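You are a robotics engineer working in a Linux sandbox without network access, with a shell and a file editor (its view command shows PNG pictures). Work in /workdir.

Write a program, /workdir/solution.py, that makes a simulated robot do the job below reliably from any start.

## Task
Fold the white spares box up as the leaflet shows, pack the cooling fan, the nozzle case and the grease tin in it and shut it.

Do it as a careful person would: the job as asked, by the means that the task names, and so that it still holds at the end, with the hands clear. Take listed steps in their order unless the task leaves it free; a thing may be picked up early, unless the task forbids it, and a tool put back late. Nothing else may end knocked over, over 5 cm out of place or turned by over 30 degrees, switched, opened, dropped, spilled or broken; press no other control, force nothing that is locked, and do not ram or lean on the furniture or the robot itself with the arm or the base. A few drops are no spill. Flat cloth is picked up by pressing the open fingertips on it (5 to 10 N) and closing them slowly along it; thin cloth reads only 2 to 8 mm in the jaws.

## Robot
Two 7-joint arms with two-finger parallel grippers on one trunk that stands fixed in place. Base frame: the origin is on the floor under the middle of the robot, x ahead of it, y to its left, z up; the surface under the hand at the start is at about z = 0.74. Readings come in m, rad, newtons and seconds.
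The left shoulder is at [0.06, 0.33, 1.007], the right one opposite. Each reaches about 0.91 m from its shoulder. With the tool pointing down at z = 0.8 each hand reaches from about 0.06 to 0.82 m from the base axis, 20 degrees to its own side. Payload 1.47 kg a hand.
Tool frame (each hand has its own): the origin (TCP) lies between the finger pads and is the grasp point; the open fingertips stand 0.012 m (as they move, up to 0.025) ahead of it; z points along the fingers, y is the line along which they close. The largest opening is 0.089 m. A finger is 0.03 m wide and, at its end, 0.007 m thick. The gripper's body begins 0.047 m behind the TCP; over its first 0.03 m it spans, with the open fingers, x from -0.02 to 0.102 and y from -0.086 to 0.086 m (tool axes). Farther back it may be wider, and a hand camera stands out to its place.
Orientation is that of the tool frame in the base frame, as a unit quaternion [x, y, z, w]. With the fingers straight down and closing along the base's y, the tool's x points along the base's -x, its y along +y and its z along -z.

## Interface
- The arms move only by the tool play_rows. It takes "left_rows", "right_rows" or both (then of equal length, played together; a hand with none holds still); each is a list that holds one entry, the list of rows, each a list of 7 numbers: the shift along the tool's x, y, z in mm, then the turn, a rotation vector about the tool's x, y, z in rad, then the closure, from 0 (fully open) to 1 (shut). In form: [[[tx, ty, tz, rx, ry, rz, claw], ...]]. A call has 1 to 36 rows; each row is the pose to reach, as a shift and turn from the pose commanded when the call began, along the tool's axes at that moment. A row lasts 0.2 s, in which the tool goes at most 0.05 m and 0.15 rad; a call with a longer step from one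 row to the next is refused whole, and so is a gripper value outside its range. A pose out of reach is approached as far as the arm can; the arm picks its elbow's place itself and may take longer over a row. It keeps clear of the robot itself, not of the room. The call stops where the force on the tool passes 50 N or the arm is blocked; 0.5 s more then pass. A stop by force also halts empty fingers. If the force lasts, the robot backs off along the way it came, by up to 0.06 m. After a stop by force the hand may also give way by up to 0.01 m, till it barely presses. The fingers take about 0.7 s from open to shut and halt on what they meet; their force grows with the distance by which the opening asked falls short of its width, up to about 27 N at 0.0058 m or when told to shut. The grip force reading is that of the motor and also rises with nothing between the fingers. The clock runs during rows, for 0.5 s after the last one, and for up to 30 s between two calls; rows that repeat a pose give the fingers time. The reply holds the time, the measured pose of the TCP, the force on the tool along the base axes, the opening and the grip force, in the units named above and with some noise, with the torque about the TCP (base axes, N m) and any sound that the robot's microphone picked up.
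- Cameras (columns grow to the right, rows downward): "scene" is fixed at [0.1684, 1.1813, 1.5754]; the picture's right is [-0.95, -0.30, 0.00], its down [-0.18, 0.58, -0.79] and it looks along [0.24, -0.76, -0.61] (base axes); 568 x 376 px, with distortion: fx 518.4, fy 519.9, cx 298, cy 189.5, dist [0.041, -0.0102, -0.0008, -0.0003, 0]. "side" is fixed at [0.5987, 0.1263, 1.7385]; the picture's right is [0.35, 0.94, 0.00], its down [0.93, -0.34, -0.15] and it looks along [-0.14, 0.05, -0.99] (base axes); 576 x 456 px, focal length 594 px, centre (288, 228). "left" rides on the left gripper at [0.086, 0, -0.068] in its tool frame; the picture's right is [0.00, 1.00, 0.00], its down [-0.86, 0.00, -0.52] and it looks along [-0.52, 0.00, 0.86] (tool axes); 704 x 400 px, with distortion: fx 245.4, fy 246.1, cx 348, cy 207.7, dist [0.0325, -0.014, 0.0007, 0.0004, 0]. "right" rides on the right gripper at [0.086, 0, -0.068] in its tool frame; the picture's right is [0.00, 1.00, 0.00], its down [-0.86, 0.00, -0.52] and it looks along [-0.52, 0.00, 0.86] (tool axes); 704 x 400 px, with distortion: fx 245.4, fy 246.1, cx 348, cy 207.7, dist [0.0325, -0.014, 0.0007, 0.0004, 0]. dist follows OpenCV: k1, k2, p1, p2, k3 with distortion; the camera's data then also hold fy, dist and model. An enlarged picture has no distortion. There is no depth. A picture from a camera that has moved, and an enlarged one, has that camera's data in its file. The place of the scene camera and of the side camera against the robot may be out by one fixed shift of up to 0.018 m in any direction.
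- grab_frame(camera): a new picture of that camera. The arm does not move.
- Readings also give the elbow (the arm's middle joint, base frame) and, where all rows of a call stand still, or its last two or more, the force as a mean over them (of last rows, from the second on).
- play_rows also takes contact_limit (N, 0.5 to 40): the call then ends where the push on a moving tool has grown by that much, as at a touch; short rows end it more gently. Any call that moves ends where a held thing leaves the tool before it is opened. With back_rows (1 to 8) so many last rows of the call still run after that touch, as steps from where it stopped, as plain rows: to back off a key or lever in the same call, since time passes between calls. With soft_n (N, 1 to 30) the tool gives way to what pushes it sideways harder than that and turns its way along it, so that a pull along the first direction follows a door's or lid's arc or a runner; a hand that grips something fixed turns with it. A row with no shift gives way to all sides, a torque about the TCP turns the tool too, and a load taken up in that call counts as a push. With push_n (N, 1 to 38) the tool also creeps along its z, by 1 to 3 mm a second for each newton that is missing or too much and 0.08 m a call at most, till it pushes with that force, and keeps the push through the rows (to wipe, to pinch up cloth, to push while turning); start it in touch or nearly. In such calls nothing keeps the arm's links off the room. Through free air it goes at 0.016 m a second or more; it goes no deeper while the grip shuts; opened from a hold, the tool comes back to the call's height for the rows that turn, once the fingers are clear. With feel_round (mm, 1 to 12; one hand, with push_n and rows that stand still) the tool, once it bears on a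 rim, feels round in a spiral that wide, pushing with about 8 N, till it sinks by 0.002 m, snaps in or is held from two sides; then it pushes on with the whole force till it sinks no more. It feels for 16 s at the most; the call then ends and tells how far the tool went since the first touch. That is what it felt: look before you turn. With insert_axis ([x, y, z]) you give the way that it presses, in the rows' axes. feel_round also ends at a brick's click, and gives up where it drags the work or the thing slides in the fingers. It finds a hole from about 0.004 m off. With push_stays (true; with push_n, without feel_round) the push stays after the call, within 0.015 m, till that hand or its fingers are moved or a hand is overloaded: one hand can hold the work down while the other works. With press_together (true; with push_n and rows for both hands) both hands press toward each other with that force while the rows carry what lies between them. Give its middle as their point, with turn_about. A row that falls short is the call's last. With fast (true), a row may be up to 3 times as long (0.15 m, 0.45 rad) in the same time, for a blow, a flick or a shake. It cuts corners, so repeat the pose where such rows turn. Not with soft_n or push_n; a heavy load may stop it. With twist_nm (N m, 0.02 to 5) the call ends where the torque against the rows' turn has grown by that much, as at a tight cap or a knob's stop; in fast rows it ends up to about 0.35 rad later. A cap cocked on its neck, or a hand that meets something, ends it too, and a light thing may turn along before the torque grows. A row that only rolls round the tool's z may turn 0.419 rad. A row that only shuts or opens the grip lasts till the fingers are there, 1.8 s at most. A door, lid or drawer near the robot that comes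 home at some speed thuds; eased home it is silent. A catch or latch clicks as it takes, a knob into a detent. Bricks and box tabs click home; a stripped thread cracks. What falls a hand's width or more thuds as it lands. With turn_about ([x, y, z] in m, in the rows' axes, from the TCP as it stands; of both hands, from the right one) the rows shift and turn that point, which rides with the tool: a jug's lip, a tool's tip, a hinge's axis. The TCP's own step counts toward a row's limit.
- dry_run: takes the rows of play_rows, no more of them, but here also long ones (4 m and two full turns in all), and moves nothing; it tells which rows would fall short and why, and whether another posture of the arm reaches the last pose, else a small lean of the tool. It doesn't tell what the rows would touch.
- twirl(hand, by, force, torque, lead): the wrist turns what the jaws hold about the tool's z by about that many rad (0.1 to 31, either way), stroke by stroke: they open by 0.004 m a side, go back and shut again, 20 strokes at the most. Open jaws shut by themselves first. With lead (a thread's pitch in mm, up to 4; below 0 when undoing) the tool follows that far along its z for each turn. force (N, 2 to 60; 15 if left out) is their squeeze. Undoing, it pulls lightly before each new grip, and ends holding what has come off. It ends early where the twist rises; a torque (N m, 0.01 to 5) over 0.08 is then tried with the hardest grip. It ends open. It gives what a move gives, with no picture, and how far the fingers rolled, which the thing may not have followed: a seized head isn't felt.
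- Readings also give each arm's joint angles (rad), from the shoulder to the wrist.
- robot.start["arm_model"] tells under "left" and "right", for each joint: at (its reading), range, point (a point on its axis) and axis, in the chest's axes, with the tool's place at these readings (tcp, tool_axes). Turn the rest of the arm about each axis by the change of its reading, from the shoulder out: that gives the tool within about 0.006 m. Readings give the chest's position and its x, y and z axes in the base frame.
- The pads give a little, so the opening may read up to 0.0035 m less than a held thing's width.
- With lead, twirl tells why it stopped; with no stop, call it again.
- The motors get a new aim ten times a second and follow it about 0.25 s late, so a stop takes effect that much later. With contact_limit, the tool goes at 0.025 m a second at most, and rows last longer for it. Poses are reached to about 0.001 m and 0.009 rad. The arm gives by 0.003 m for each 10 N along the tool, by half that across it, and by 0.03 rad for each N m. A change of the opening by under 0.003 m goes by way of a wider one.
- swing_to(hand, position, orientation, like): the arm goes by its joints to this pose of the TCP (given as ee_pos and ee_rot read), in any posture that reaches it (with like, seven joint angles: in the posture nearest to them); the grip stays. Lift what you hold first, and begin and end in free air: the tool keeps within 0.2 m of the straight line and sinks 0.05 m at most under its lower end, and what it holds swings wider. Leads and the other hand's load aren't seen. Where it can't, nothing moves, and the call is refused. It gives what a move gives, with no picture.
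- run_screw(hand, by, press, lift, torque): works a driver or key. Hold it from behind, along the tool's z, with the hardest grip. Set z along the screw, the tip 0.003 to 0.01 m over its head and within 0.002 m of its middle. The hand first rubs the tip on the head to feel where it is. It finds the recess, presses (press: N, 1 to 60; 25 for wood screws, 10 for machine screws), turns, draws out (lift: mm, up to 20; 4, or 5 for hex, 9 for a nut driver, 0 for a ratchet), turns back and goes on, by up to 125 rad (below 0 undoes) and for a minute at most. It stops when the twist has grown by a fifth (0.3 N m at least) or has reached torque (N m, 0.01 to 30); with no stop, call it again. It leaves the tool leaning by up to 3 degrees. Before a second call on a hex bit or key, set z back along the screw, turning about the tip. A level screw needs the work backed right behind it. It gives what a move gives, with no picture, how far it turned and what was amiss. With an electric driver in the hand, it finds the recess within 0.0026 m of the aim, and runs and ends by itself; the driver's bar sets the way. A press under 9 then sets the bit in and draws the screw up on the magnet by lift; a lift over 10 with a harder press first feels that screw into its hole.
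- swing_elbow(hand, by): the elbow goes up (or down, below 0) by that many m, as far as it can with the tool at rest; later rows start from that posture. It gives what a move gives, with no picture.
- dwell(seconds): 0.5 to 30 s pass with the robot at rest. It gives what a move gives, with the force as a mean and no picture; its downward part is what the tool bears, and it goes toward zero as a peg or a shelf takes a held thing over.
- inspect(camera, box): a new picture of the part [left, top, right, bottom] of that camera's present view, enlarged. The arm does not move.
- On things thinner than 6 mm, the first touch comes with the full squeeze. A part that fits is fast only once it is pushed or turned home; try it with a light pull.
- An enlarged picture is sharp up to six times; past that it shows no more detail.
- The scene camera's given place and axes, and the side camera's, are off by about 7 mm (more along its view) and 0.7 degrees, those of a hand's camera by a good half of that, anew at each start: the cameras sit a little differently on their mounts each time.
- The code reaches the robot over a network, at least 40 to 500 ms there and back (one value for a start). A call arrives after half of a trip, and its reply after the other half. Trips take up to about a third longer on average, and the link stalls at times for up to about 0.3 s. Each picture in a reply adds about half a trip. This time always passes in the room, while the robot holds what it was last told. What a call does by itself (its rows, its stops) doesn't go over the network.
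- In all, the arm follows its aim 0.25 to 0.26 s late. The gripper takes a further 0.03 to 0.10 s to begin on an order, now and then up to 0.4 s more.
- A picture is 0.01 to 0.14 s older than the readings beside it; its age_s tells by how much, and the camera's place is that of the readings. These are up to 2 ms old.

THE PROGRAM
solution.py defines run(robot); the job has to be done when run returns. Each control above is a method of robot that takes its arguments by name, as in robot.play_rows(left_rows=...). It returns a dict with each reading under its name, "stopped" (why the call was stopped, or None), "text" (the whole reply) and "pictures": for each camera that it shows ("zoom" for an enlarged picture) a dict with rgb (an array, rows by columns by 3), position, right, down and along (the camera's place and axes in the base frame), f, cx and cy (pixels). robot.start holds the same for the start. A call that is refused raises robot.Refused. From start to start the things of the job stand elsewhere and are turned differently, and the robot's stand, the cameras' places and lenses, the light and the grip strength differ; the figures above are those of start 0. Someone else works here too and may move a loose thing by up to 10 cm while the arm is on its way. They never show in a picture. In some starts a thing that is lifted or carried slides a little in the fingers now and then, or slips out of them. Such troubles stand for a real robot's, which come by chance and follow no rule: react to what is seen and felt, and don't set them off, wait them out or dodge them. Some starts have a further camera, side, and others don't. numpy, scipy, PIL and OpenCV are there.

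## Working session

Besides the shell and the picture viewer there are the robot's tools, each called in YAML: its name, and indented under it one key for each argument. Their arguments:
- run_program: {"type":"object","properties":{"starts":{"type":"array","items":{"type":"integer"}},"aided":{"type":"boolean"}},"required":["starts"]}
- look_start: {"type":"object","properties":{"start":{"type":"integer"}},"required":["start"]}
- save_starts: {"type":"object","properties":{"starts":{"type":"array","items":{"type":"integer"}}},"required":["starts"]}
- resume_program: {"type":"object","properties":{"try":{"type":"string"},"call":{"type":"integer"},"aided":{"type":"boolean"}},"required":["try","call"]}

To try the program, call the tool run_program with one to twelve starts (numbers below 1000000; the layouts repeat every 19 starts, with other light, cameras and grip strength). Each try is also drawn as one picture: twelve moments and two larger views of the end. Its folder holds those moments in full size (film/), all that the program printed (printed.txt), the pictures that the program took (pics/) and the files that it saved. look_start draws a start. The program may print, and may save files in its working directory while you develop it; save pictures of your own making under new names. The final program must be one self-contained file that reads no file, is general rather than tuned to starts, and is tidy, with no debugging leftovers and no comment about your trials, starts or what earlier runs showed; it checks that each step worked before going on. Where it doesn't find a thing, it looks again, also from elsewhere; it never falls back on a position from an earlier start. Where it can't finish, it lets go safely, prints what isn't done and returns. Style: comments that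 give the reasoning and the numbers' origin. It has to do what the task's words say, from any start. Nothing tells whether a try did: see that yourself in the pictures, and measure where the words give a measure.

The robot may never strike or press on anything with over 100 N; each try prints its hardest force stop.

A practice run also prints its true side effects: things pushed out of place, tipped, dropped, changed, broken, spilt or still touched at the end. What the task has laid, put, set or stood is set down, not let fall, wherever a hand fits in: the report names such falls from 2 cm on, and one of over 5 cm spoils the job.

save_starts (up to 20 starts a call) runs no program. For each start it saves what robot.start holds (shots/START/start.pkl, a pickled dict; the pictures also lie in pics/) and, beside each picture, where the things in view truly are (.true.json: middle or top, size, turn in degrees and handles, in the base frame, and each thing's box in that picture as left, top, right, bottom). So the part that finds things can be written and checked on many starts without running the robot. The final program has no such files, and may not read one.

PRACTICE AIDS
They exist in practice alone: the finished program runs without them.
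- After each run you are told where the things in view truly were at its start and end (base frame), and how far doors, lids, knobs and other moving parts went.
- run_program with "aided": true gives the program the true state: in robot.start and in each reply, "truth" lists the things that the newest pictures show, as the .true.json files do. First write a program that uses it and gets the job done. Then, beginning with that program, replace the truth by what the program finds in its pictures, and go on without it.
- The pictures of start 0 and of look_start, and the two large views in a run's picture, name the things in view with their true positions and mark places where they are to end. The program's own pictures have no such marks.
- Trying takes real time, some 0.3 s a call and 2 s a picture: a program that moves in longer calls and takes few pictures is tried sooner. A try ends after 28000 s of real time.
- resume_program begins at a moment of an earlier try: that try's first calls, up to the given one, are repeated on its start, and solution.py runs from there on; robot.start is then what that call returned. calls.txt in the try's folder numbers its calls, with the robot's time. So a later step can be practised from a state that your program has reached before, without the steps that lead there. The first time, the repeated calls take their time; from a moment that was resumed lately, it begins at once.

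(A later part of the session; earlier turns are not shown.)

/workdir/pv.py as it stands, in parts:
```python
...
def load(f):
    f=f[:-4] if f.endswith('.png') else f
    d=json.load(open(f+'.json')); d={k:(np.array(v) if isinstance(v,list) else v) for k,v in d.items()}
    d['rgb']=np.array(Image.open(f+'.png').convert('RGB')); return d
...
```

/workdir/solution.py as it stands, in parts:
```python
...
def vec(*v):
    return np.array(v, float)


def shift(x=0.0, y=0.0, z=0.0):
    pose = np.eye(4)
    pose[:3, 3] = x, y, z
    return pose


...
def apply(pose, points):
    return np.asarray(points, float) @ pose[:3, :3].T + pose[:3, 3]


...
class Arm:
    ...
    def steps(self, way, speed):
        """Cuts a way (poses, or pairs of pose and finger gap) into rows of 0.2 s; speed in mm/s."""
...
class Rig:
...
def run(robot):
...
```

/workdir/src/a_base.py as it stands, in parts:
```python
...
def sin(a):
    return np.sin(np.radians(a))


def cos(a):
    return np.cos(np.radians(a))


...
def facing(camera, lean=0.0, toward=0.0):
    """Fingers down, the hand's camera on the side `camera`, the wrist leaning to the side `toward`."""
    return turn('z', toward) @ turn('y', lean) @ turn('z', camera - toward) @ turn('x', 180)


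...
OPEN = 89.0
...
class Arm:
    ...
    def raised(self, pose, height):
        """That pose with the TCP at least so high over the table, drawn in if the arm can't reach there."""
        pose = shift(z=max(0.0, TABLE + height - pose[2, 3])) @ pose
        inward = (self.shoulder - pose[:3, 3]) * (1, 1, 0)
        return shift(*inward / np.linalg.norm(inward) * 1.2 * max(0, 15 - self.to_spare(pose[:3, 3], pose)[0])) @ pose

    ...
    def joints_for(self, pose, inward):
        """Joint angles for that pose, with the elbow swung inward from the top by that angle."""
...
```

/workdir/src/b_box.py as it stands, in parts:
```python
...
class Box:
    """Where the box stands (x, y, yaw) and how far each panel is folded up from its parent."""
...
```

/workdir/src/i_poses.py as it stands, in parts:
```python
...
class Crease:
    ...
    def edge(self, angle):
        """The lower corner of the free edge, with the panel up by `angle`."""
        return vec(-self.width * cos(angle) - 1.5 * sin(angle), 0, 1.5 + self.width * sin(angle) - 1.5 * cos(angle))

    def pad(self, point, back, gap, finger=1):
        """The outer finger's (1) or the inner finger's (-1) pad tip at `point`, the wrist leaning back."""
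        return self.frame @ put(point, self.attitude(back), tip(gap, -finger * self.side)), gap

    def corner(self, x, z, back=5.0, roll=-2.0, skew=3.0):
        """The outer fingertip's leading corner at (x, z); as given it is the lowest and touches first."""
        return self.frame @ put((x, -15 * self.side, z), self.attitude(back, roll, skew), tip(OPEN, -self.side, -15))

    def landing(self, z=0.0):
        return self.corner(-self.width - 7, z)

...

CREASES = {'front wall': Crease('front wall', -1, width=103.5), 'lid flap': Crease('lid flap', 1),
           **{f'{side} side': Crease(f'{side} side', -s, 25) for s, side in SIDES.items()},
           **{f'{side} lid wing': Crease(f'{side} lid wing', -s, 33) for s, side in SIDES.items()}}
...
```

```bash
cd /workdir && for r in runs/053_start* runs/052_start*; do echo $r; grep -n "over 95\|over 153\|===== lock_front" $r/log.txt | head -3 | cut -c1-120; n=$(grep "over 153\|over 95" $r/log.txt | head -2 | tail -1 | cut -d' ' -f1); [ -n "$n" ] && awk -v n=$n '$1>=n-5 && $1<=n+3' $r/joints.txt | sed 's/L \[.*\] R/R/' | cut -c1-160; done
```

```text
runs/053_start0
66:===== lock_front call 191 t 579.0 [-0.1  0.4 -0.1  2.3  0.7  0.9 -0.9] [ 1.4  0.8 -0.9  1.1  0.6  1.5  2.4]
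74:207 t620 over 95 [-0.2 -4.3  5.6] 48.5 fw=91 lfe=104 rfe=104 wt=78
77:208 t622 over 153 [-0.3 -0.7  3.6] 28.5 iw=46 lfe=92 rfe=92 rs=90 wt=96
204 t613.3 play_ R [428  53 877] [ 76  12 -33 126  34  32  29] [ 109 -238 1285]
205 t614.7 play_ R [431  68 822] [ 64  19 -20 128  94  26 -28] [ 136 -213 1268]
206 t617.3 play_ R [443 129 824] [ 65  26 -17 118  91  24 -19] [ 148 -178 1249]
207 t619.7 play_ R [455 183 802] [ 73  38 -24 103  63  27  14] [ 148 -130 1211]
208 t621.7 play_ R [457 184 787] [ 78  50 -36  85  38  52  42] [ 142  -89 1165]
209 t623.9 play_ R [456 188 770] [ 77  53 -35  81  36  54  44] [ 148  -84 1149]
210 t625.6 play_ R [458 190 767] [ 76  56 -36  76  34  59  47] [ 152  -77 1136]
211 t627.3 play_ R [458 191 767] [ 76  56 -35  76  35  59  47] [ 154  -78 1134]
runs/053_start1
52:===== lock_front call 143 t 443.6 [ 0.1  0.2  0.1  2.5  1.   0.6 -0.8] [ 1.8  0.6 -1.2  1.7  0.5  1.3  2. ]
60:162 t486 over 95 [-0.2 -4.9  6.1] 50.0 fw=91 wt=80
61:163 t489 over 153 [ 1.9 -5.1  6.9] 29.2 iw=51 lfe=92 ls=91 rfe=92 rs=91 wt=98
159 t480.9 play_ R [438 -70 877] [104   0 -74 136  29  37   8] [ 108 -305 1298]
160 t482.3 play_ R [439 -50 821] [ 81  18 -57 137  84  49 -39] [ 123 -222 1279]
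161 t484.1 play_ R [441  11 822] [ 84  23 -53 131  88  48 -34] [ 119 -191 1262]
162 t486.5 play_ R [444  66 800] [ 87  33 -49 120  79  43 -15] [ 110 -144 1236]
163 t488.8 play_ R [444  67 780] [ 94  46 -56 109  55  51  11] [  85  -99 1189]
164 t490.5 play_ R [443  71 774] [ 94  48 -56 107  53  53  14] [  88  -89 1181]
165 t492.1 play_ R [442  73 768] [ 94  50 -56 104  51  55  17] [  86  -83 1174]
166 t493.3 play_ R [443  74 767] [ 94  50 -56 104  51  54  17] [  88  -83 1170]
runs/053_start13
63:===== lock_front call 188 t 567.2 [-0.1  0.3  0.   2.4  0.7  0.8 -0.9] [ 1.6  0.7 -1.   1.3  0.6  1.4  2.5]
71:203 t607 over 95 [ 0.9 -1.5  4.8] 48.4 fw=91 ls=90 wt=81
72:204 t610 over 153 [ 0.5 -3.   4.5] 26.3 iw=55 lfe=92 ls=92 rfe=92 rs=92 wt=98
200 t600.8 play_ R [378  46 876] [ 97   4 -49 136  28  26  40] [  91 -271 1299]
201 t602.4 play_ R [381  62 820] [ 82  14 -32 135 106  23 -31] [ 102 -218 1280]
202 t604.2 play_ R [396 121 823] [ 84  23 -32 125 102  23 -21] [ 106 -177 1260]
203 t606.7 play_ R [411 175 800] [ 86  36 -33 111  73  26  13] [ 102 -128 1221]
204 t609.5 play_ R [412 176 779] [ 90  49 -45  95  46  50  42] [  95  -86 1173]
205 t610.9 play_ R [412 180 775] [ 89  51 -45  91  44  54  44] [ 100  -79 1162]
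206 t612.7 play_ R [412 181 769] [ 88  54 -44  86  42  58  46] [ 107  -74 1150]
207 t614.5 play_ R [413 184 767] [ 88  54 -44  86  42  58  47] [ 109  -74 1148]
runs/053_start2
63:===== lock_front call 176 t 541.6 [ 0.1  0.2  0.   2.5  0.9  0.7 -0.9] [ 1.9  0.6 -1.3  1.7  0.6  1.3  2.3]
72:193 t585 over 95 [-0.4 -1.8  4.1] 48.1 fw=91 rfe=101 wt=79
73:194 t587 over 153 [-0.7 -2.3  7.2] 29.0 iw=48 lfe=93 ls=92 rfe=93 rs=92 wt=99
190 t579.2 play_ R [367 -34 877] [108 -23 -71 148 -20  26  64] [ 135 -411 1280]
191 t580.7 play_ R [371 -20 821] [ 133  -33 -106  157  -18  -10   47] [ 214 -422 1245]
192 t582.5 play_ R [380  40 825] [ 152  -31 -114  149  -11  -11   49] [ 233 -368 1247]
193 t585.0 play_ R [390  94 800] [ 175  -32 -132  132  -43    6   87] [ 248 -305 1234]
194 t586.9 play_ R [391  96 782] [ 175  -48 -118  114  -56   48   98] [ 296 -305 1187]
195 t588.2 play_ R [391 100 776] [ 175  -55 -114  110  -61   56  100] [ 313 -302 1160]
196 t590.0 play_ R [391 103 772] [ 176  -62 -109  105  -66   66  102] [ 332 -300 1131]
197 t591.8 play_ R [392 102 767] [ 176  -63 -110  106  -67   65  102] [ 334 -301 1128]
runs/053_start4
52:===== lock_front call 142 t 475.9 [ 0.2  0.3  0.1  2.4  1.1  0.5 -0.7] [ 1.5  0.6 -1.1  1.5  0.6  1.3  1.9]
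59:158 t518 over 95 [-0.1 -1.   4.8] 49.0 fw=91 wt=81
60:159 t520 over 153 [-0.5 -3.4  9. ] 27.9 iw=48 lfe=93 ls=92 rfe=93 rs=91 wt=99
155 t511.3 play_ R [502 -76 876] [ 61  14 -39 121  38  50 -10] [ 143 -248 1284]
156 t513.0 play_ R [500 -60 823] [ 47  22 -30 122  70  54 -39] [ 186 -234 1260]
157 t515.0 play_ R [493   1 824] [ 52  25 -28 119  73  51 -35] [ 179 -217 1254]
158 t517.7 play_ R [487  56 800] [ 62  31 -29 112  64  43 -18] [ 170 -176 1234]
159 t519.7 play_ R [488  57 784] [ 74  39 -38 104  40  46   8] [ 153 -128 1207]
160 t521.8 play_ R [485  59 775] [ 75  41 -39 102  37  48  11] [ 149 -122 1200]
161 t523.2 play_ R [485  63 771] [ 76  43 -39 100  35  50  14] [ 147 -114 1190]
162 t524.6 play_ R [485  63 768] [ 76  44 -39 100  36  49  14] [ 149 -112 1190]
runs/053_start5
48:===== lock_front call 128 t 435.8 [ 0.3  0.5  0.1  2.1  1.   0.5 -0.5] [ 1.5  0.5 -1.2  1.7  0.5  1.3  1.8]
55:145 t478 over 95 [-1.  -0.1  4.6] 48.7 fw=91 wt=79
56:146 t480 over 153 [ 0.5 -1.8  6.4] 29.0 iw=49 lfe=93 ls=92 rfe=93 rs=91 wt=98
142 t471.9 play_ R [ 525 -194  877] [ 63  14 -56 124  41  53 -18] [ 148 -260 1282]
143 t473.6 play_ R [ 524 -176  820] [ 47  25 -45 125  71  62 -45] [ 195 -241 1259]
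144 t475.5 play_ R [ 526 -114  824] [ 51  24 -41 123  74  58 -40] [ 187 -230 1260]
145 t478.1 play_ R [527 -60 800] [ 61  30 -41 118  69  48 -27] [ 179 -190 1239]
146 t480.0 play_ R [528 -58 781] [ 73  39 -49 112  48  48  -3] [ 159 -144 1215]
147 t481.4 play_ R [526 -55 776] [ 74  41 -49 111  46  48   0] [ 156 -131 1205]
148 t483.3 play_ R [526 -52 769] [ 75  43 -50 109  44  49   3] [ 158 -122 1196]
149 t484.6 play_ R [527 -52 767] [ 75  43 -49 109  44  49   3] [ 157 -123 1199]
runs/053_start6
45:===== lock_front call 129 t 442.8 [ 0.   0.2  0.   2.5  0.9  0.7 -0.8] [ 1.6  0.6 -1.1  1.5  0.6  1.4  2.1]
53:145 t486 over 95 [-0.4 -1.2  4.2] 48.8 fw=91 wt=82
54:146 t488 over 153 [-1.6 -4.2  7.6] 29.7 iw=49 lfe=93 rfe=93 rs=92 wt=98
142 t480.0 play_ R [432 -16 878] [ 82   5 -47 132  34  36  12] [ 107 -270 1297]
143 t481.7 play_ R [432   1 820] [ 71  16 -39 134  86  41 -35] [ 132 -222 1277]
144 t483.8 play_ R [433  62 822] [ 73  21 -34 127  88  38 -29] [ 129 -199 1263]
145 t486.4 play_ R [436 116 799] [ 80  32 -35 115  74  35  -7] [ 123 -146 1233]
146 t488.5 play_ R [436 118 780] [ 87  44 -45 102  46  48  23] [ 110 -102 1194]
147 t490.0 play_ R [437 121 776] [ 87  46 -45  99  43  51  26] [ 107  -96 1182]
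148 t491.9 play_ R [436 123 769] [ 87  48 -45  96  41  53  28] [ 109  -88 1172]
149 t494.0 play_ R [437 125 767] [ 87  48 -45  96  42  53  28] [ 112  -89 1176]
runs/053_start7
46:===== lock_front call 127 t 439.0 [ 0.2  0.2  0.   2.5  1.   0.6 -0.8] [ 2.2  0.5 -1.6  2.   0.5  1.2  2.3]
56:146 t489 over 95 [-0.4 -1.3  5. ] 48.6 fw=91 iw=12 wt=80
62:156 t514 over 95 [ 0.3 -5.9  5.5] 51.3 iw=23 rfe=101 wt=74
151 t500.4 swing R [370  -8 970] [ 136   33 -103  119   34   72  124] [ -13 -189 1258]
153 t507.1 play_ R [ 345 -106  877] [ 160   34 -127  155   59   48    4] [ -53 -243 1272]
154 t508.7 play_ R [352 -88 821] [ 147   18 -115  159   99   41  -38] [  28 -251 1293]
155 t510.7 play_ R [364 -28 825] [ 142   -1 -100  149  101   21  -39] [ 105 -299 1301]
156 t513.8 play_ R [378  23 800] [ 165  -47 -104  126  105  -32  -58] [ 286 -340 1197]
157 t515.5 play_ R [378  22 785] [174 -83 -89 110  91 -78 -61] [ 356 -305 1042]
158 t517.5 play_ R [378  27 824] [175 -78 -88 108  97 -77 -63] [ 349 -304 1074]
159 t518.4 play_ R [380  21 847] [174 -73 -87 107 102 -76 -64] [ 342 -308 1097]
runs/052_start0
runs/052_start1
runs/052_start11
46:===== lock_front call 127 t 419.4 [ 1.7  0.7 -1.2  2.4  1.6  1.  -0.7] [ 2.2  0.5 -1.8  2.1  0.5  1.2  1.9]
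53:144 t463 over 95 [-0.8 -1.7  4. ] 48.8 fw=91 wt=82
54:145 t465 over 153 [ 0.6 -4.6  7.2] 29.6 iw=48 lfe=93 rfe=93 rs=92 wt=98
141 t456.7 play_ R [ 408 -187  877] [ 148   18 -135  148   44   49  -16] [  35 -270 1296]
142 t458.4 play_ R [ 410 -169  821] [ 146   -1 -137  149   65   44  -44] [ 114 -326 1300]
143 t460.4 play_ R [ 412 -108  824] [ 149   -3 -129  147   70   37  -39] [ 124 -320 1296]
144 t462.9 play_ R [414 -52 800] [ 161  -14 -127  143   45   17   -9] [ 172 -323 1281]
145 t464.9 play_ R [415 -51 782] [ 175  -18 -139  136  -16   28   49] [ 188 -309 1273]
146 t466.2 play_ R [414 -47 777] [ 176  -20 -140  134  -21   30   55] [ 200 -307 1268]
147 t468.2 play_ R [414 -45 770] [ 176  -23 -138  131  -27   34   60] [ 212 -307 1260]
148 t469.6 play_ R [414 -45 767] [ 173  -25 -135  131  -32   35   63] [ 223 -315 1256]
runs/052_start13
runs/052_start18
72:===== lock_front call 182 t 537.0 [ 1.2  0.8 -1.   2.1  1.5  1.2 -0.8] [ 1.5  0.5 -1.1  1.6  0.5  1.3  2. ]
80:199 t576 over 95 [-2.2 -5.4  8. ] 49.5 fw=91 iw=14 lfe=102 wt=75
83:200 t578 over 153 [-0.8 -1.7  0.7] 27.8 iw=49 lfe=93 ls=92 rfe=93 rs=92 wt=98
196 t570.9 play_ R [ 491 -129  877] [ 78   8 -60 131  38  43  -3] [ 117 -274 1295]
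197 t572.3 play_ R [ 493 -111  821] [ 60  20 -47 131  78  53 -40] [ 159 -234 1269]
198 t574.0 play_ R [497 -50 824] [ 64  23 -44 127  82  50 -35] [ 156 -209 1264]
199 t576.4 play_ R [503   4 802] [ 72  31 -43 118  74  44 -18] [ 153 -167 1238]
200 t578.3 play_ R [504   4 783] [ 80  42 -50 109  50  49   8] [ 138 -118 1204]
201 t580.2 play_ R [505   7 776] [ 81  44 -50 106  47  50  11] [ 140 -112 1194]
202 t581.5 play_ R [504   7 770] [ 81  47 -51 104  45  52  14] [ 137 -106 1184]
203 t583.2 play_ R [504  12 767] [ 81  47 -50 104  46  52  14] [ 136 -105 1184]
runs/052_start2
runs/052_start3
41:===== lock_front call 112 t 372.6 [ 1.3  0.8 -1.   2.1  1.6  1.  -0.6] [ 1.4  0.6 -1.1  1.6  0.5  1.3  1.6]
48:128 t415 over 95 [-0.9 -1.6  4.7] 48.9 fw=91 wt=81
51:129 t417 over 153 [0.5 0.4 2.8] 32.1 iw=44 lfe=93 rfe=93 rs=92 wt=98
125 t408.6 play_ R [ 560 -174  877] [ 45  20 -38 113  39  58 -22] [ 181 -256 1269]
126 t410.2 play_ R [ 558 -156  822] [ 32  30 -31 112  63  66 -43] [ 229 -252 1239]
127 t412.1 play_ R [550 -96 823] [ 37  29 -27 112  65  61 -39] [ 221 -242 1243]
128 t414.7 play_ R [544 -42 799] [ 48  32 -28 110  59  50 -27] [ 207 -204 1232]
129 t416.7 play_ R [544 -37 783] [ 62  37 -37 106  38  47  -4] [ 186 -156 1216]
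130 t418.3 play_ R [542 -37 775] [ 63  39 -37 105  36  47  -1] [ 187 -148 1209]
131 t419.6 play_ R [542 -36 768] [ 65  41 -38 104  34  47   2] [ 181 -140 1198]
132 t421.5 play_ R [542 -35 767] [ 65  41 -38 104  34  47   2] [ 185 -142 1201]
runs/052_start7
70:===== lock_front call 177 t 539.7 [ 1.5  0.6 -1.2  2.4  1.4  1.1 -1. ] [ 2.2  0.5 -1.6  2.   0.6  1.3  2.2]
77:194 t585 over 95 [-2.8 -2.9  9.7] 50.6 fw=91 iw=25 rfe=101 wt=69
78:195 t587 over 153 [-0.1 -2.9  5.5] 28.8 iw=53 lfe=92 ls=90 rfe=92 rs=90 wt=97
191 t577.8 play_ R [ 352 -112  878] [ 160   32 -128  155   58   47    1] [ -46 -246 1276]
192 t579.5 play_ R [356 -95 821] [ 148   15 -118  158   96   41  -39] [  40 -263 1298]
193 t582.3 play_ R [369 -36 823] [ 145   -2 -105  149   98   22  -39] [ 108 -299 1297]
194 t585.0 play_ R [384  20 800] [ 175  -18 -127  144   41    1   15] [ 185 -299 1275]
195 t587.2 play_ R [384  21 778] [ 175  -28 -130  130  -34   31   83] [ 230 -307 1252]
196 t588.6 play_ R [383  24 774] [ 175  -31 -129  127  -38   36   87] [ 241 -308 1242]
197 t590.7 play_ R [384  27 769] [ 175  -35 -127  123  -42   43   90] [ 257 -303 1228]
198 t592.5 play_ R [383  28 767] [ 173  -37 -124  123  -46   43   92] [ 266 -312 1222]
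```

```bash
cd /workdir && cat > t17.py <<'E'
import pickle,sys,re
exec(open('solution.py').read().split('def run(robot)')[0])
np.set_printoptions(precision=0,suppress=True,linewidth=200)
start=pickle.load(open('shots/0/start.pkl','rb'))
class Rb: pass
rb=Rb(); rb.start=start; rig=Rig(rb)
def fk(arm,q):
    model, chest = arm.model, vec(0, 0, arm.shoulder[2])
    tool = shift(*vec(*model['tcp']) * 1000 + chest); tool[:3, :3] = np.transpose(model['tool_axes'])
    moved, pts, axs = np.eye(4), [], []
    for angle, at, point, axis in zip(q, model['at'], np.array(model['point']) * 1000 + chest, model['axis']):
        pts.append(apply(moved, point)); axs.append(moved[:3,:3]@axis)
        spin = np.eye(4); spin[:3, :3] = Rotation.from_rotvec(vec(*axis) * (angle - at)).as_matrix()
        moved = moved @ shift(*point) @ spin @ shift(*-point)
    T=moved@tool
    J=np.array([np.r_[np.cross(a,T[:3,3]-p)/1000,a] for p,a in zip(pts,axs)]).T
    return T,J,pts
def track(arm,q,way,gain=0,q0=None,trace=None):
    arm.aim=fk(arm,q)[0]; arm.gap=0
    for pose,_ in arm.steps(way,50):
        for _ in range(3):
            T,J,p=fk(arm,q); e=np.r_[(pose-T)[:3,3]/1000,Rotation.from_matrix(pose[:3,:3]@T[:3,:3].T).as_rotvec()]
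            q=q+J.T@np.linalg.solve(J@J.T+1e-5*np.eye(6),e)
        if trace is not None: trace.append(np.degrees(q))
    return q
if __name__=='__main__':
    rows=[]
    for l in open(sys.argv[1]+'/joints.txt'):
        g=[np.array(x.split(),float) for x in re.findall(r'\[([^\]]*)\]',l)]; rows.append((int(l.split()[0]),l.split()[2],np.radians(g[4])))
    rows=[r for r in rows if int(sys.argv[2])<=r[0]<=int(sys.argv[3])]
    for (n,k,a),(m,k2,b) in zip(rows,rows[1:]):
        print(m,k2,np.degrees(b),np.degrees(track(rig.right,a,[fk(rig.right,b)[0]])))
E
python t17.py runs/053_start7 126 148; python t17.py runs/053_start1 157 166
```

```text
128 play_ [127.  26. -89. 112.  28.  70. 132.] [127.  26. -89. 112.  28.  70. 132.]
129 play_ [ 144.   -4. -101.  144.   -6.   30.   65.] [123.   4. -79. 144.  10.  30.  53.]
130 play_ [ 163.  -22. -126.  142.  -43.   25.   91.] [ 168.  -20. -131.  143.  -38.   23.   87.]
131 play_ [ 165.  -23. -127.  142.  -44.   25.   92.] [ 165.  -23. -127.  142.  -44.   25.   92.]
132 play_ [ 166.  -24. -127.  140.  -44.   26.   92.] [ 166.  -24. -127.  140.  -44.   26.   92.]
133 play_ [ 166.  -25. -127.  140.  -44.   27.   92.] [ 166.  -25. -127.  140.  -44.   27.   92.]
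134 play_ [ 166.  -24. -127.  140.  -44.   27.   92.] [ 166.  -24. -127.  140.  -44.   27.   92.]
135 play_ [ 164.  -23. -125.  140.  -42.   27.   91.] [ 164.  -23. -125.  140.  -42.   27.   91.]
136 play_ [ 147.  -38. -114.  137.  -32.   32.   68.] [ 147.  -37. -114.  137.  -31.   32.   67.]
137 play_ [ 142.  -36. -104.  134.  -26.   39.   68.] [ 142.  -36. -104.  134.  -26.   39.   68.]
138 play_ [ 166.  -28. -116.  125.  -34.   36.   86.] [ 166.  -28. -116.  125.  -34.   36.   86.]
139 play_ [146. -21. -98. 131. -25.  37.  79.] [146. -21. -98. 131. -25.  37.  79.]
140 play_ [112.  -9. -63. 121.  -8.  64. 157.] [114. -10. -65. 121.  -9.  64. 158.]
141 swing [ 136.   33. -103.  119.   34.   73.  124.] [111. -10. -63. 121.  -9.  64. 158.]
143 play_ [ 161.   33. -127.  155.   59.   47.    4.] [ 177.   26. -142.  156.   49.   39.   11.]
144 play_ [ 147.   16. -113.  158.  100.   39.  -39.] [ 163.   10. -128.  158.   99.   32.  -40.]
145 play_ [ 144.   -8. -101.  147.  102.   14.  -43.] [ 143.   -8. -100.  147.  102.   14.  -43.]
146 play_ [ 166.  -46. -105.  125.  106.  -31.  -58.] [ 187.  -16. -136.  142.   54.    2.    9.]
147 play_ [175. -80. -91. 108.  93. -75. -62.] [ 180.  -57. -109.  106.  114.  -54.  -69.]
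148 play_ [175. -78. -88. 106.  97. -77. -63.] [175. -78. -88. 106.  97. -77. -63.]
159 play_ [104.   0. -74. 136.  29.  37.   8.] [ 139.    0. -109.  136.   29.   37.    8.]
160 play_ [ 81.  18. -57. 137.  84.  49. -39.] [ 82.  19. -58. 137.  84.  50. -39.]
161 play_ [ 84.  23. -53. 131.  88.  48. -34.] [ 83.  23. -52. 131.  88.  48. -34.]
162 play_ [ 87.  33. -49. 120.  79.  43. -15.] [ 88.  34. -51. 120.  80.  44. -15.]
163 play_ [ 94.  46. -56. 109.  55.  51.  11.] [ 93.  45. -55. 109.  54.  50.  11.]
164 play_ [ 94.  48. -56. 107.  53.  53.  14.] [ 94.  48. -56. 107.  53.  53.  14.]
165 play_ [ 94.  50. -56. 104.  51.  55.  17.] [ 94.  50. -56. 104.  51.  55.  17.]
166 play_ [ 94.  50. -56. 104.  51.  54.  17.] [ 94.  50. -56. 104.  51.  54.  17.]
```

```bash
cd /workdir && cat > t18.py <<'E'
from t17 import *
from multiprocessing import Pool
crease=CREASES['front wall']
def lead(x, z, back, gap): return crease.pad((x, 0, z), back, gap, finger=-1)
def over(angle):
    radius = np.interp(angle, [0, 90, 150], [34, 39, 41])
    x = np.interp(angle, [90, 150], [0, 6.5]) + radius * sin(angle) - 1.5 * cos(angle)
    back = np.interp(angle, [60, 90, 120, 150], [40, 30, 18, 6])
    return lead(x, 51 + radius * cos(angle) + 1.5 * sin(angle), back, 48)
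tuck=[p for p,_ in [lead(-95,125,20,48),lead(-85, 125, 20, 48), lead(-75, 80, 40, 48),lead(-45, 72, 40, 48), lead(-14, 82, 40, 48)]+[over(a) for a in (30,60,80,95,110,125,140,153)]+[lead(30,11,3,33),lead(35,3,0,37),lead(8,4.5,0,9.5),lead(8,80,0,25),crease.pad((3.3,0,72),0,0),crease.pad((3.3,0,52),0,0)]]
front=[crease.landing(100),crease.landing(0),crease.corner(-100,8,12,10,-1),crease.corner(-82,60,12,10,-1)]+[crease.pad(crease.edge(a) * 100 / crease.width - 11 * vec(-cos(max(a, 78)), 0, sin(max(a, 78))), 12, OPEN)[0] for a in np.linspace(45, 100, 8)]+[crease.pad((35,0,78),12,45)[0],crease.pad((0,0,118),12,45)[0]]
def case(a):
    place,way,inward,own=a; arm=rig.right; B=Box(place).pose
    p=arm.raised(B@way[0],190) if own else B@shift(0,-110,230)@facing(-90)
    q=arm.joints_for(p,inward); tr=[]
    track(arm,q,[arm.raised(B@way[0],190)]+[B@w for w in way],trace=tr); tr=np.array(tr)
    return np.abs(tr[:,0]).max(),np.abs(tr[:,[2,4,6]]).max(),np.abs(np.diff(tr,axis=0)).max(),tr[:,3].max()
if __name__=='__main__':
  places=[(x,y,yaw) for x in (380,410,450,500,550) for y,yaw in ((-20,0),(100,-15),(100,15),(200,0),(250,-15))]
  with Pool() as P:
    for name,way in (('tuck',tuck),('front',front)):
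        opts=[(35,0),(50,0),(0,1),(15,1),(35,1),(50,1)]
        print(name,opts)
        res=P.map(case,[(pl,way,*o) for pl in places for o in opts])
        for i,pl in enumerate(places):
            print('%-16s'%(pl,),' | '.join('%3.0f %3.0f %2.0f'%r[:3] for r in res[i*len(opts):(i+1)*len(opts)]))
E
nproc; time python t18.py
```

```text
2
tuck [(35, 0), (50, 0), (0, 1), (15, 1), (35, 1), (50, 1)]
(380, -20, 0)    201 170 17 | 190 154 18 |  41  76 16 |  23  76 18 | 179 144 17 | 126 124  6
(380, 100, -15)  236 186 29 | 233 183 32 | 105 111 19 |  61 113 28 | 192 136 31 | 153 127  8
(380, 100, 15)   213 166 10 | 209 162 10 |  58  67 11 | 207 159 10 | 116 103  5 | 116 104  5
(380, 200, 0)    241 187 13 | 237 183 13 |  77  87 14 | 239 185 13 | 138 107  8 | 132 107  6
(380, 250, -15)  264 209 29 | 254 197 17 |  83 119 22 | 261 206 19 | 154 115 11 | 148 117  8
(410, -20, 0)    198 164 15 | 192 158 16 |  41  73 14 | 193 159 16 | 186 152 14 | 118 118  6
(410, 100, -15)  234 187 25 | 231 184 28 |  85 106 18 |  56 106 24 | 231 184 26 | 144 123  8
(410, 100, 15)   206 160  9 | 121  98  9 |  53  61 10 | 108  91  6 | 108  95  5 | 110  98  4
(410, 200, 0)    233 181 22 | 140 106 12 |  71  82 13 | 139 105  9 | 128 100  7 | 123 106  6
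(410, 250, -15)  225 165 11 | 156 126 15 |  79 112 19 | 237 180 15 | 145 112 10 | 140 115  8
(450, -20, 0)    196 165 12 | 193 161 12 |  41  69 12 | 193 161 12 | 109 113  8 | 108 110  5
(450, 100, -15)  231 188 20 | 230 186 19 |  73  98 17 |  51  95 21 | 229 186 20 | 133 116  7
(450, 100, 15)   102  83  9 | 106  88  8 |  52  57  8 |  92  77  6 |  99  84  5 | 101  91  4
(450, 200, 0)    103 110 10 | 114 102  8 |  66  74 11 | 112  93  8 | 114  98  7 | 112 104  6
(450, 250, -15)  109 132 12 | 137 125 11 |  73 101 17 | 136 106 11 | 132 109  8 | 129 113  7
(500, -20, 0)    191 162  9 | 186 157  9 |  39  63 10 | 100  99  6 |  95  98  5 |  97 100  4
(500, 100, -15)  227 187 14 | 225 185 13 |  63  88 14 | 226 186 13 | 126 108  8 | 118 107  7
(500, 100, 15)    85  81  9 |  91  79  8 |  48  51  7 |  75  70  6 |  87  81  4 |  91  89  4
(500, 200, 0)     86 108  9 |  97 101  9 |  59  65  9 |  82  85  8 |  97  95  6 |  99 101  6
(500, 250, -15)   92 130 11 | 108 124  9 |  65  86 15 | 106  99  9 | 116 105  8 | 116 110  7
(550, -20, 0)     87  82  9 |  90  88  8 |  37  57  8 |  76  77  6 |  83  84  5 |  86  91  4
(550, 100, -15)   97 112  9 | 113 105  8 |  55  79 12 | 112  95  8 | 108 100  7 | 105 105  6
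(550, 100, 15)    69  81  9 |  76  75  8 |  44  45  6 |  62  63  5 |  75  78  4 |  80  87  4
(550, 200, 0)     73 107  9 |  83 102  9 |  52  57  8 |  67  76  7 |  81  90  6 |  86  98  6
(550, 250, -15)   79 129 10 |  93 124  9 |  57  71 12 |  83  91  9 | 100 100  9 | 103 107  9
front [(35, 0), (50, 0), (0, 1), (15, 1), (35, 1), (50, 1)]
(380, -20, 0)    166 144 10 | 154 133 15 |  27  26  9 |  22  56 10 | 145 127 15 | 134 120  7
(380, 100, -15)  171 132 10 | 159 119  9 |  45  63 14 | 181 140 11 | 155 116  7 | 145 112  5
(380, 100, 15)   169 133  8 | 129  98  8 |  38  24  7 | 133 100  8 | 125  98  7 | 122 100  6
(380, 200, 0)    119 113  7 | 126 106  7 |  49  52  8 | 121  75  7 | 127  88  6 | 126  93  5
(380, 250, -15)  116 135  7 | 126 128  7 |  57  76  8 | 116  63  6 | 128  82  6 | 129  89  5
(410, -20, 0)    156 136 13 | 146 128 24 |  24  23  8 | 161 141  9 | 139 119 16 | 125 114  7
(410, 100, -15)  171 132 10 | 150 113  7 |  42  59 12 | 174 137  9 | 145 110  6 | 137 107  5
(410, 100, 15)   116  86  8 | 116  93  8 |  36  22  7 | 113  82  8 | 115  90  7 | 113  95  6
(410, 200, 0)    108 112  7 | 116 104  7 |  47  49  8 | 105  63  7 | 117  82  6 | 119  89  6
(410, 250, -15)  107 134  7 | 118 126  7 |  54  73  8 | 104  60  6 | 120  77  5 | 122  86  5
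(450, -20, 0)    151 134  7 | 129 114  9 |  22  22  7 | 152 135  7 | 121 109  8 | 114 107  6
(450, 100, -15)  172 133 14 | 135 108  7 |  38  56 10 | 143 108 11 | 131 101  6 | 126 102  5
(450, 100, 15)   100  83  8 | 104  87  8 |  34  20  8 |  88  60  8 | 101  81  7 | 103  89  6
(450, 200, 0)     96 110  7 | 104 103  7 |  44  46  7 |  88  49  7 | 105  74  7 | 109  84  6
(450, 250, -15)   96 132  7 | 107 125  7 |  51  69  7 |  91  57  6 | 109  71  5 | 113  82  5
(500, -20, 0)    110  92  9 | 106  96  8 |  19  21  7 | 107  92  8 | 103  94  7 | 100  98  6
(500, 100, -15)  106 114  7 | 113 106  7 |  35  52  8 | 110  78  7 | 114  89  6 | 113  94  5
(500, 100, 15)    84  82  8 |  89  79  8 |  32  18  8 |  66  42  8 |  85  70  7 |  90  81  6
(500, 200, 0)     82 108  7 |  91 102  7 |  42  43  7 |  72  38  7 |  91  65  7 |  96  78  6
(500, 250, -15)   84 130  7 |  94 124  7 |  47  65  7 |  77  54  6 |  96  63  5 | 101  77  5
(550, -20, 0)     85  83  8 |  88  87  8 |  19  19  8 |  72  60  8 |  86  81  7 |  87  89  6
(550, 100, -15)   87 112  7 |  95 105  7 |  32  49  7 |  81  54  7 |  97  77  6 |  99  86  6
(550, 100, 15)    69  82  8 |  75  75  8 |  31  16  9 |  52  31  8 |  71  60  8 |  77  74  7
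(550, 200, 0)     69 108  8 |  78 103  8 |  40  41  7 |  59  33  7 |  77  57  7 |  84  72  6
(550, 250, -15)   72 130  7 |  82 125  8 |  45  61  6 |  65  52  5 |  83  56  5 |  90  71  5
real	1m13.165s
user	2m11.495s
sys	0m0.246s
```

```bash
cd /workdir && cat > t19.py <<'E'
from t18 import *
def case(a):
    place,way,inward,own=a; arm=rig.right; B=Box(place).pose
    p=arm.raised(B@way[0],190) if own else B@shift(0,-110,230)@facing(-90)
    q=arm.joints_for(p,inward); tr=[]
    track(arm,q,[arm.raised(B@way[0],190)]+[B@w for w in way],trace=tr); tr=np.array(tr)
    el=np.array([fk(arm,np.radians(q))[2][3] for q in tr[::3]]); k=el[:,1].argmax()
    return np.abs(tr[:,0]).max(),np.abs(np.diff(tr,axis=0)).max(),tr[:,1].max(),*el[k]
if __name__=='__main__':
  places=[(x,y,yaw) for x in (380,410,450,500,550) for y,yaw in ((-20,0),(30,-15),(100,-15),(100,15),(200,0),(250,-15))]
  with Pool() as P:
    for name,way in (('tuck',tuck),):
        opts=[(35,0),(42,1),(46,1),(50,1)]
        print(name,opts)
        res=P.map(case,[(pl,way,*o) for pl in places for o in opts])
        for i,pl in enumerate(places):
            print('%-16s'%(pl,),' | '.join('%3.0f %2.0f %3.0f (%4.0f %4.0f %4.0f)'%r for r in res[i*len(opts):(i+1)*len(opts)]))
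E
python t19.py; cat runs/05[123]_start*/joints.txt | python -c "
import sys,re,numpy as np
E=np.array([np.array(re.findall(r'\[([^\]]*)\]',l)[5].split(),float) for l in sys.stdin]); print(E[np.argsort(-E[:,1])[:400:20]])"
```

```text
tuck [(35, 0), (42, 1), (46, 1), (50, 1)]
(380, -20, 0)    201 17  35 ( -40 -220 1265) | 128  7  45 (  19 -123 1217) | 127  6  49 (   3 -106 1194) | 126  6  55 (  -9  -92 1173)
(380, 30, -15)   227 24  41 ( -54 -231 1264) | 202 27  53 (-114 -206 1214) | 151 10  56 (   9 -128 1220) | 147  9  58 (  -9 -113 1198)
(380, 100, -15)  236 29  35 ( 146 -215 1268) | 194 14  48 ( -88 -224 1243) | 157 10  51 (   3 -103 1191) | 153  8  54 (  -9  -94 1175)
(380, 100, 15)   213 10  28 (  21 -191 1267) | 116  5  56 (  19  -78 1160) | 116  5  59 (  12  -72 1148) | 116  5  62 (   6  -67 1135)
(380, 200, 0)    241 13  30 ( 164 -160 1229) | 135  7  61 (  21  -65 1136) | 133  7  63 (  16  -61 1127) | 132  6  66 (  11  -58 1118)
(380, 250, -15)  264 29  31 ( 117 -111 1200) | 151  9  63 (  26  -60 1127) | 149  9  65 (  21  -57 1119) | 148  8  67 (  16  -54 1110)
(410, -20, 0)    198 15  33 ( -12 -206 1268) | 119 10  45 (  41 -111 1207) | 119  7  51 (  27  -93 1184) | 118  6  56 (  17  -80 1163)
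(410, 30, -15)   221 22  36 ( -29 -214 1266) | 207 22  49 ( -80 -186 1227) | 142  9  52 (  22 -108 1201) | 139  8  54 (   9  -95 1182)
(410, 100, -15)  234 25  31 (  -7 -201 1267) | 150  9  49 (  29  -96 1188) | 147  9  53 (  18  -87 1174) | 144  8  57 (   9  -80 1160)
(410, 100, 15)   206  9  28 (  46 -180 1264) | 109  5  58 (  42  -69 1150) | 110  5  61 (  36  -64 1139) | 110  4  64 (  31  -59 1127)
(410, 200, 0)    233 22  31 (  53 -160 1251) | 126  7  63 (  43  -58 1126) | 124  7  65 (  39  -54 1117) | 123  6  67 (  35  -51 1109)
(410, 250, -15)  225 11  33 (  53 -147 1242) | 142  8  65 (  47  -53 1116) | 141  8  67 (  43  -51 1109) | 140  8  69 (  39  -48 1101)
(450, -20, 0)    196 12  30 (  26 -193 1269) | 108  6  51 (  66  -89 1181) | 108  6  55 (  58  -78 1165) | 108  5  60 (  52  -68 1149)
(450, 30, -15)   217 20  31 (   6 -197 1268) | 133  8  48 (  56  -98 1193) | 130  8  52 (  45  -86 1177) | 127  7  57 (  37  -76 1161)
(450, 100, -15)  231 20  29 (  26 -186 1265) | 138  8  55 (  51  -78 1165) | 135  8  58 (  44  -71 1153) | 133  7  61 (  37  -65 1141)
(450, 100, 15)   102  9  45 ( 115 -105 1194) | 100  4  60 (  76  -63 1139) | 101  4  63 (  72  -58 1128) | 101  4  66 (  67  -54 1118)
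(450, 200, 0)    103 10  54 ( 110  -80 1161) | 113  6  66 (  76  -52 1113) | 113  6  68 (  73  -49 1105) | 112  6  70 (  69  -46 1097)
(450, 250, -15)  109 12  57 ( 111  -71 1144) | 131  8  68 (  79  -48 1102) | 130  8  70 (  76  -46 1095) | 129  7  71 (  73  -44 1089)
(500, -20, 0)    191  9  28 (  75 -185 1266) |  96  5  57 ( 104  -76 1156) |  97  5  60 ( 100  -69 1144) |  97  4  63 (  96  -62 1132)
(500, 30, -15)   215 15  29 (  52 -183 1266) | 118  7  56 (  87  -77 1162) | 116  7  59 (  81  -69 1149) | 114  6  62 (  76  -63 1137)
(500, 100, -15)  227 14  29 (  69 -171 1258) | 122  7  61 (  86  -64 1139) | 120  7  63 (  82  -60 1130) | 118  7  65 (  78  -55 1120)
(500, 100, 15)    85  9  48 ( 158 -109 1180) |  89  4  62 ( 122  -65 1127) |  90  4  65 ( 118  -60 1117) |  91  4  67 ( 114  -55 1107)
(500, 200, 0)     86  9  56 ( 158  -87 1148) |  99  6  69 ( 122  -53 1097) |  99  6  71 ( 119  -50 1090) |  99  6  72 ( 117  -48 1083)
(500, 250, -15)   92 11  61 ( 158  -77 1128) | 116  7  72 ( 125  -50 1083) | 116  7  73 ( 123  -48 1078) | 116  7  75 ( 121  -46 1072)
(550, -20, 0)     87  9  45 ( 173 -128 1194) |  85  4  60 ( 147  -78 1139) |  85  4  63 ( 144  -71 1129) |  86  4  65 ( 141  -66 1118)
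(550, 30, -15)   208 11  29 (  99 -174 1257) | 103  6  61 ( 126  -70 1136) | 102  6  64 ( 122  -65 1126) | 100  6  66 ( 119  -60 1116)
(550, 100, -15)   97  9  54 ( 151  -91 1159) | 106  7  65 ( 128  -62 1117) | 105  6  67 ( 125  -58 1109) | 105  6  69 ( 122  -55 1101)
(550, 100, 15)    69  9  52 ( 201 -117 1160) |  78  4  65 ( 170  -74 1113) |  79  4  67 ( 166  -69 1104) |  80  4  69 ( 163  -65 1094)
(550, 200, 0)     73  9  61 ( 203  -96 1123) |  84  6  72 ( 173  -64 1079) |  85  6  74 ( 171  -62 1073) |  86  6  76 ( 169  -59 1067)
(550, 250, -15)   79 10  67 ( 204  -86 1098) | 102  9  77 ( 150  -58 1088) | 103  9  78 ( 147  -56 1083) | 103  9  79 ( 145  -53 1076)
[[   8.  -43. 1072.]
 [ 160.  -70. 1114.]
 [ 109.  -74. 1148.]
 [ 106.  -75. 1154.]
 [ 102.  -78. 1164.]
 [ 100.  -79. 1162.]
 [ 107.  -80. 1163.]
 [ 160.  -81. 1140.]
 [ 177.  -82. 1128.]
 [ 178.  -82. 1126.]
 [ 177.  -82. 1128.]
 [ 171.  -83. 1128.]
 [ 125.  -83. 1159.]
 [ 127.  -84. 1161.]
 [  73.  -84. 1175.]
 [ 130.  -84. 1163.]
 [ 185.  -85. 1120.]
 [  90.  -86. 1175.]
 [ 188.  -86. 1120.]
 [ 107.  -87. 1174.]]
```

```bash
cd /workdir && cat > t20.py <<'E'
from t18 import *
def case(a):
    place,way,inward,own=a; arm=rig.right; B=Box(place).pose
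    p=arm.raised(B@way[own],190)
    q=arm.joints_for(p,inward); tr=[]
    track(arm,q,[arm.raised(B@way[0],190)]+[B@w for w in way],trace=tr); tr=np.array(tr)
    d=np.abs(np.diff(tr,axis=0)).max(1)
    return np.abs(tr[:,0]).max(),d.max(),d.argmax(),np.abs(tr[:,5]).min(),np.abs(tr[:,[2,4,6]]).max()
if __name__=='__main__':
  places=[(x,y,yaw) for x in (380,410,450,500,550) for y,yaw in ((-20,0),(30,-15),(100,-15),(100,15),(250,-15))]
  with Pool() as P:
    for name,way in (('tuck',tuck),):
        opts=[(-30,0),(-15,0),(-6,0),(0,0),(6,0)]
        print(name,opts)
        res=P.map(case,[(pl,way,*o) for pl in places for o in opts])
        for i,pl in enumerate(places):
            print('%-16s'%(pl,),' | '.join('%3.0f %2.0f@%2d %3.0f %3.0f'%r for r in res[i*len(opts):(i+1)*len(opts)]))
E
python t20.py; python - <<'E'
from t18 import *
arm=rig.right;B=Box((397,98,-15)).pose
q=arm.joints_for(arm.raised(B@tuck[0],190),0)
for w in tuck:
    tr=[];q=track(arm,q,[B@w],trace=tr); print((B@w)[:3,3],np.degrees(q),len(tr))
E
```

```text
tuck [(-30, 0), (-15, 0), (-6, 0), (0, 0), (6, 0)]
(380, -20, 0)    126 14@31  10 135 | 102 11@32  25  76 |  57 14@32  22  76 |  41 16@32  21  76 |  27 17@32  20  76
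(380, 30, -15)   125 17@31   1 146 | 199 21@31   1 156 | 202 23@31   1 159 |  95 18@31  15 105 |  66 21@31  12 105
(380, 100, -15)  105 15@30   1 139 | 226 24@30   1 176 | 233 29@29   1 183 | 105 19@11  11 111 |  79 23@30  11 112
(380, 100, 15)    75  8@31  17 103 |  87 10@30  19 113 | 100  8@31  38  77 |  58 11@31  28  67 |  35 11@30  23  53
(380, 250, -15)   54 15@11   3 108 |  71 18@ 8   1 124 |  96 21@ 9  10 116 |  83 22@10   2 119 |  86 152@48   0 129
(410, -20, 0)    117 12@31  13 127 | 115  9@31  30  82 |  60 12@32  25  74 |  41 14@32  23  73 |  27 15@32  22  72
(410, 30, -15)   121 15@31   0 140 | 205 21@30   0 164 | 114 14@30  18 100 |  76 17@31  16 100 |  58 19@31  14 100
(410, 100, -15)  101 13@30   1 133 | 227 22@30   1 180 | 109 17@11  13 106 |  85 18@30  15 106 |  69 21@30  11 106
(410, 100, 15)    66  7@30  21  94 |  68  9@30  21  93 | 202  9@30  21 156 |  53 10@30  30  61 | 110  7@ 0  48  90
(410, 250, -15)   50 13@11   2 102 |  62 12@ 6   3 112 |  98 17@ 9  15 110 |  79 19@10   3 112 |  76 17@27   1  76
(450, -20, 0)    104 10@31  16 114 | 123 10@10  40 131 |  68 10@31  30  73 |  41 12@31  26  69 |  23 13@31  23  64
(450, 30, -15)   112 13@30   0 131 | 210 16@30   0 172 |  86 14@30  22  95 |  65 16@30  18  94 |  50 18@30  15  93
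(450, 100, -15)   93 10@30   0 123 | 228 19@29   0 184 |  90 14@10  20 100 |  73 17@30  16  98 |  60 18@30  12  97
(450, 100, 15)    53  7@30  26  81 |  43  8@30  26  67 |  31  8@30  29  47 |  52  8@30  34  57 |  80  7@31  42  70
(450, 250, -15)   43 10@12   2  93 |  46  9@32   0  94 |  51 10@ 0   1  98 |  73 17@11   4 101 | 141 11@10  24 105
(500, -20, 0)     86  8@31  21  97 |  92  9@30  21 100 |  89  7@ 7  45  78 |  39 10@31  30  63 |  68  9@30  22  73
(500, 30, -15)    99 10@30   0 117 | 119 16@11  26 136 |  76 12@30  27  89 |  56 14@30  21  86 |  41 16@30  16  82
(500, 100, -15)   81  7@30   0 109 |  97 19@ 8  27 125 |  83 12@ 9  27  94 |  63 14@30  19  88 |  50 15@29  11  84
(500, 100, 15)    42  6@30  32  67 |  30  6@30  33  50 |  36  7@30  36  38 |  48  7@30  39  51 |  61  7@30  43  60
(500, 250, -15)   34  9@30   0  86 |  39  9@32   1  75 |  50  8@32   1  67 |  65 15@12   7  86 |  84 11@29  24  95
(550, -20, 0)     68  7@30  27  80 |  58  8@30  26  66 |  41  8@30  29  46 |  37  8@30  34  57 |  64  7@31  42  69
(550, 30, -15)    83  7@30   5 101 |  93 10@30   5 109 |  80  9@ 8  37  89 |  49 12@30  24  77 |  47 11@30  11  61
(550, 100, -15)   66  7@32   3  93 |  69  8@30   2  94 |  73 10@ 0   2  97 |  55 12@29  20  79 | 116 11@ 0  40  95
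(550, 100, 15)    33  5@30  39  57 |  27  6@30  40  40 |  37  6@30  42  35 |  44  6@30  44  45 |  52  6@30  47  53
(550, 250, -15)   32  9@32   2  78 |  41  9@32   0  68 |  50  9@36   0  61 |  57 12@12  10  71 |  64 10@12  21  83
[ 344. -101.  877.] [ 36. -21.  -1. 159.  26.  29.  29.] 6
[346. -92. 877.] [ 37. -20.  -1. 158.  26.  28.  29.] 1
[348. -84. 821.] [ 63.  -8. -27. 158.  98.  21. -43.] 6
[356. -55. 813.] [ 65.  -2. -25. 153. 105.  22. -45.] 4
[364. -25. 823.] [ 67.   1. -24. 149. 104.  21. -40.] 4
[372.   4. 824.] [ 68.   5. -22. 144. 105.  20. -37.] 4
[376.  19. 812.] [ 68.   9. -22. 141. 108.  21. -39.] 2
[377.  25. 804.] [ 70.  12. -20. 139.  94.  17. -24.] 2
[378.  27. 797.] [ 71.  13. -20. 138.  80.  15.  -8.] 1
[378.  29. 790.] [ 73.  15. -22. 137.  62.  16.   9.] 1
[378.  27. 783.] [ 77.  17. -27. 136.  46.  19.  24.] 1
[377.  24. 778.] [ 81.  19. -32. 134.  36.  25.  34.] 1
[376.  20. 774.] [ 83.  21. -35. 132.  31.  28.  39.] 1
[379.  31. 774.] [ 84.  24. -35. 127.  28.  33.  43.] 2
[380.  35. 766.] [ 84.  27. -36. 124.  27.  36.  45.] 1
[377.  22. 769.] [ 85.  25. -37. 127.  26.  36.  45.] 2
[375.  15. 844.] [ 92.  13. -45. 127.  13.  44.  53.] 8
[377.  22. 837.] [ 91.  16. -44. 126.  16.  44.  52.] 2
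[377.  22. 817.] [ 89.  18. -42. 126.  19.  41.  50.] 2
```

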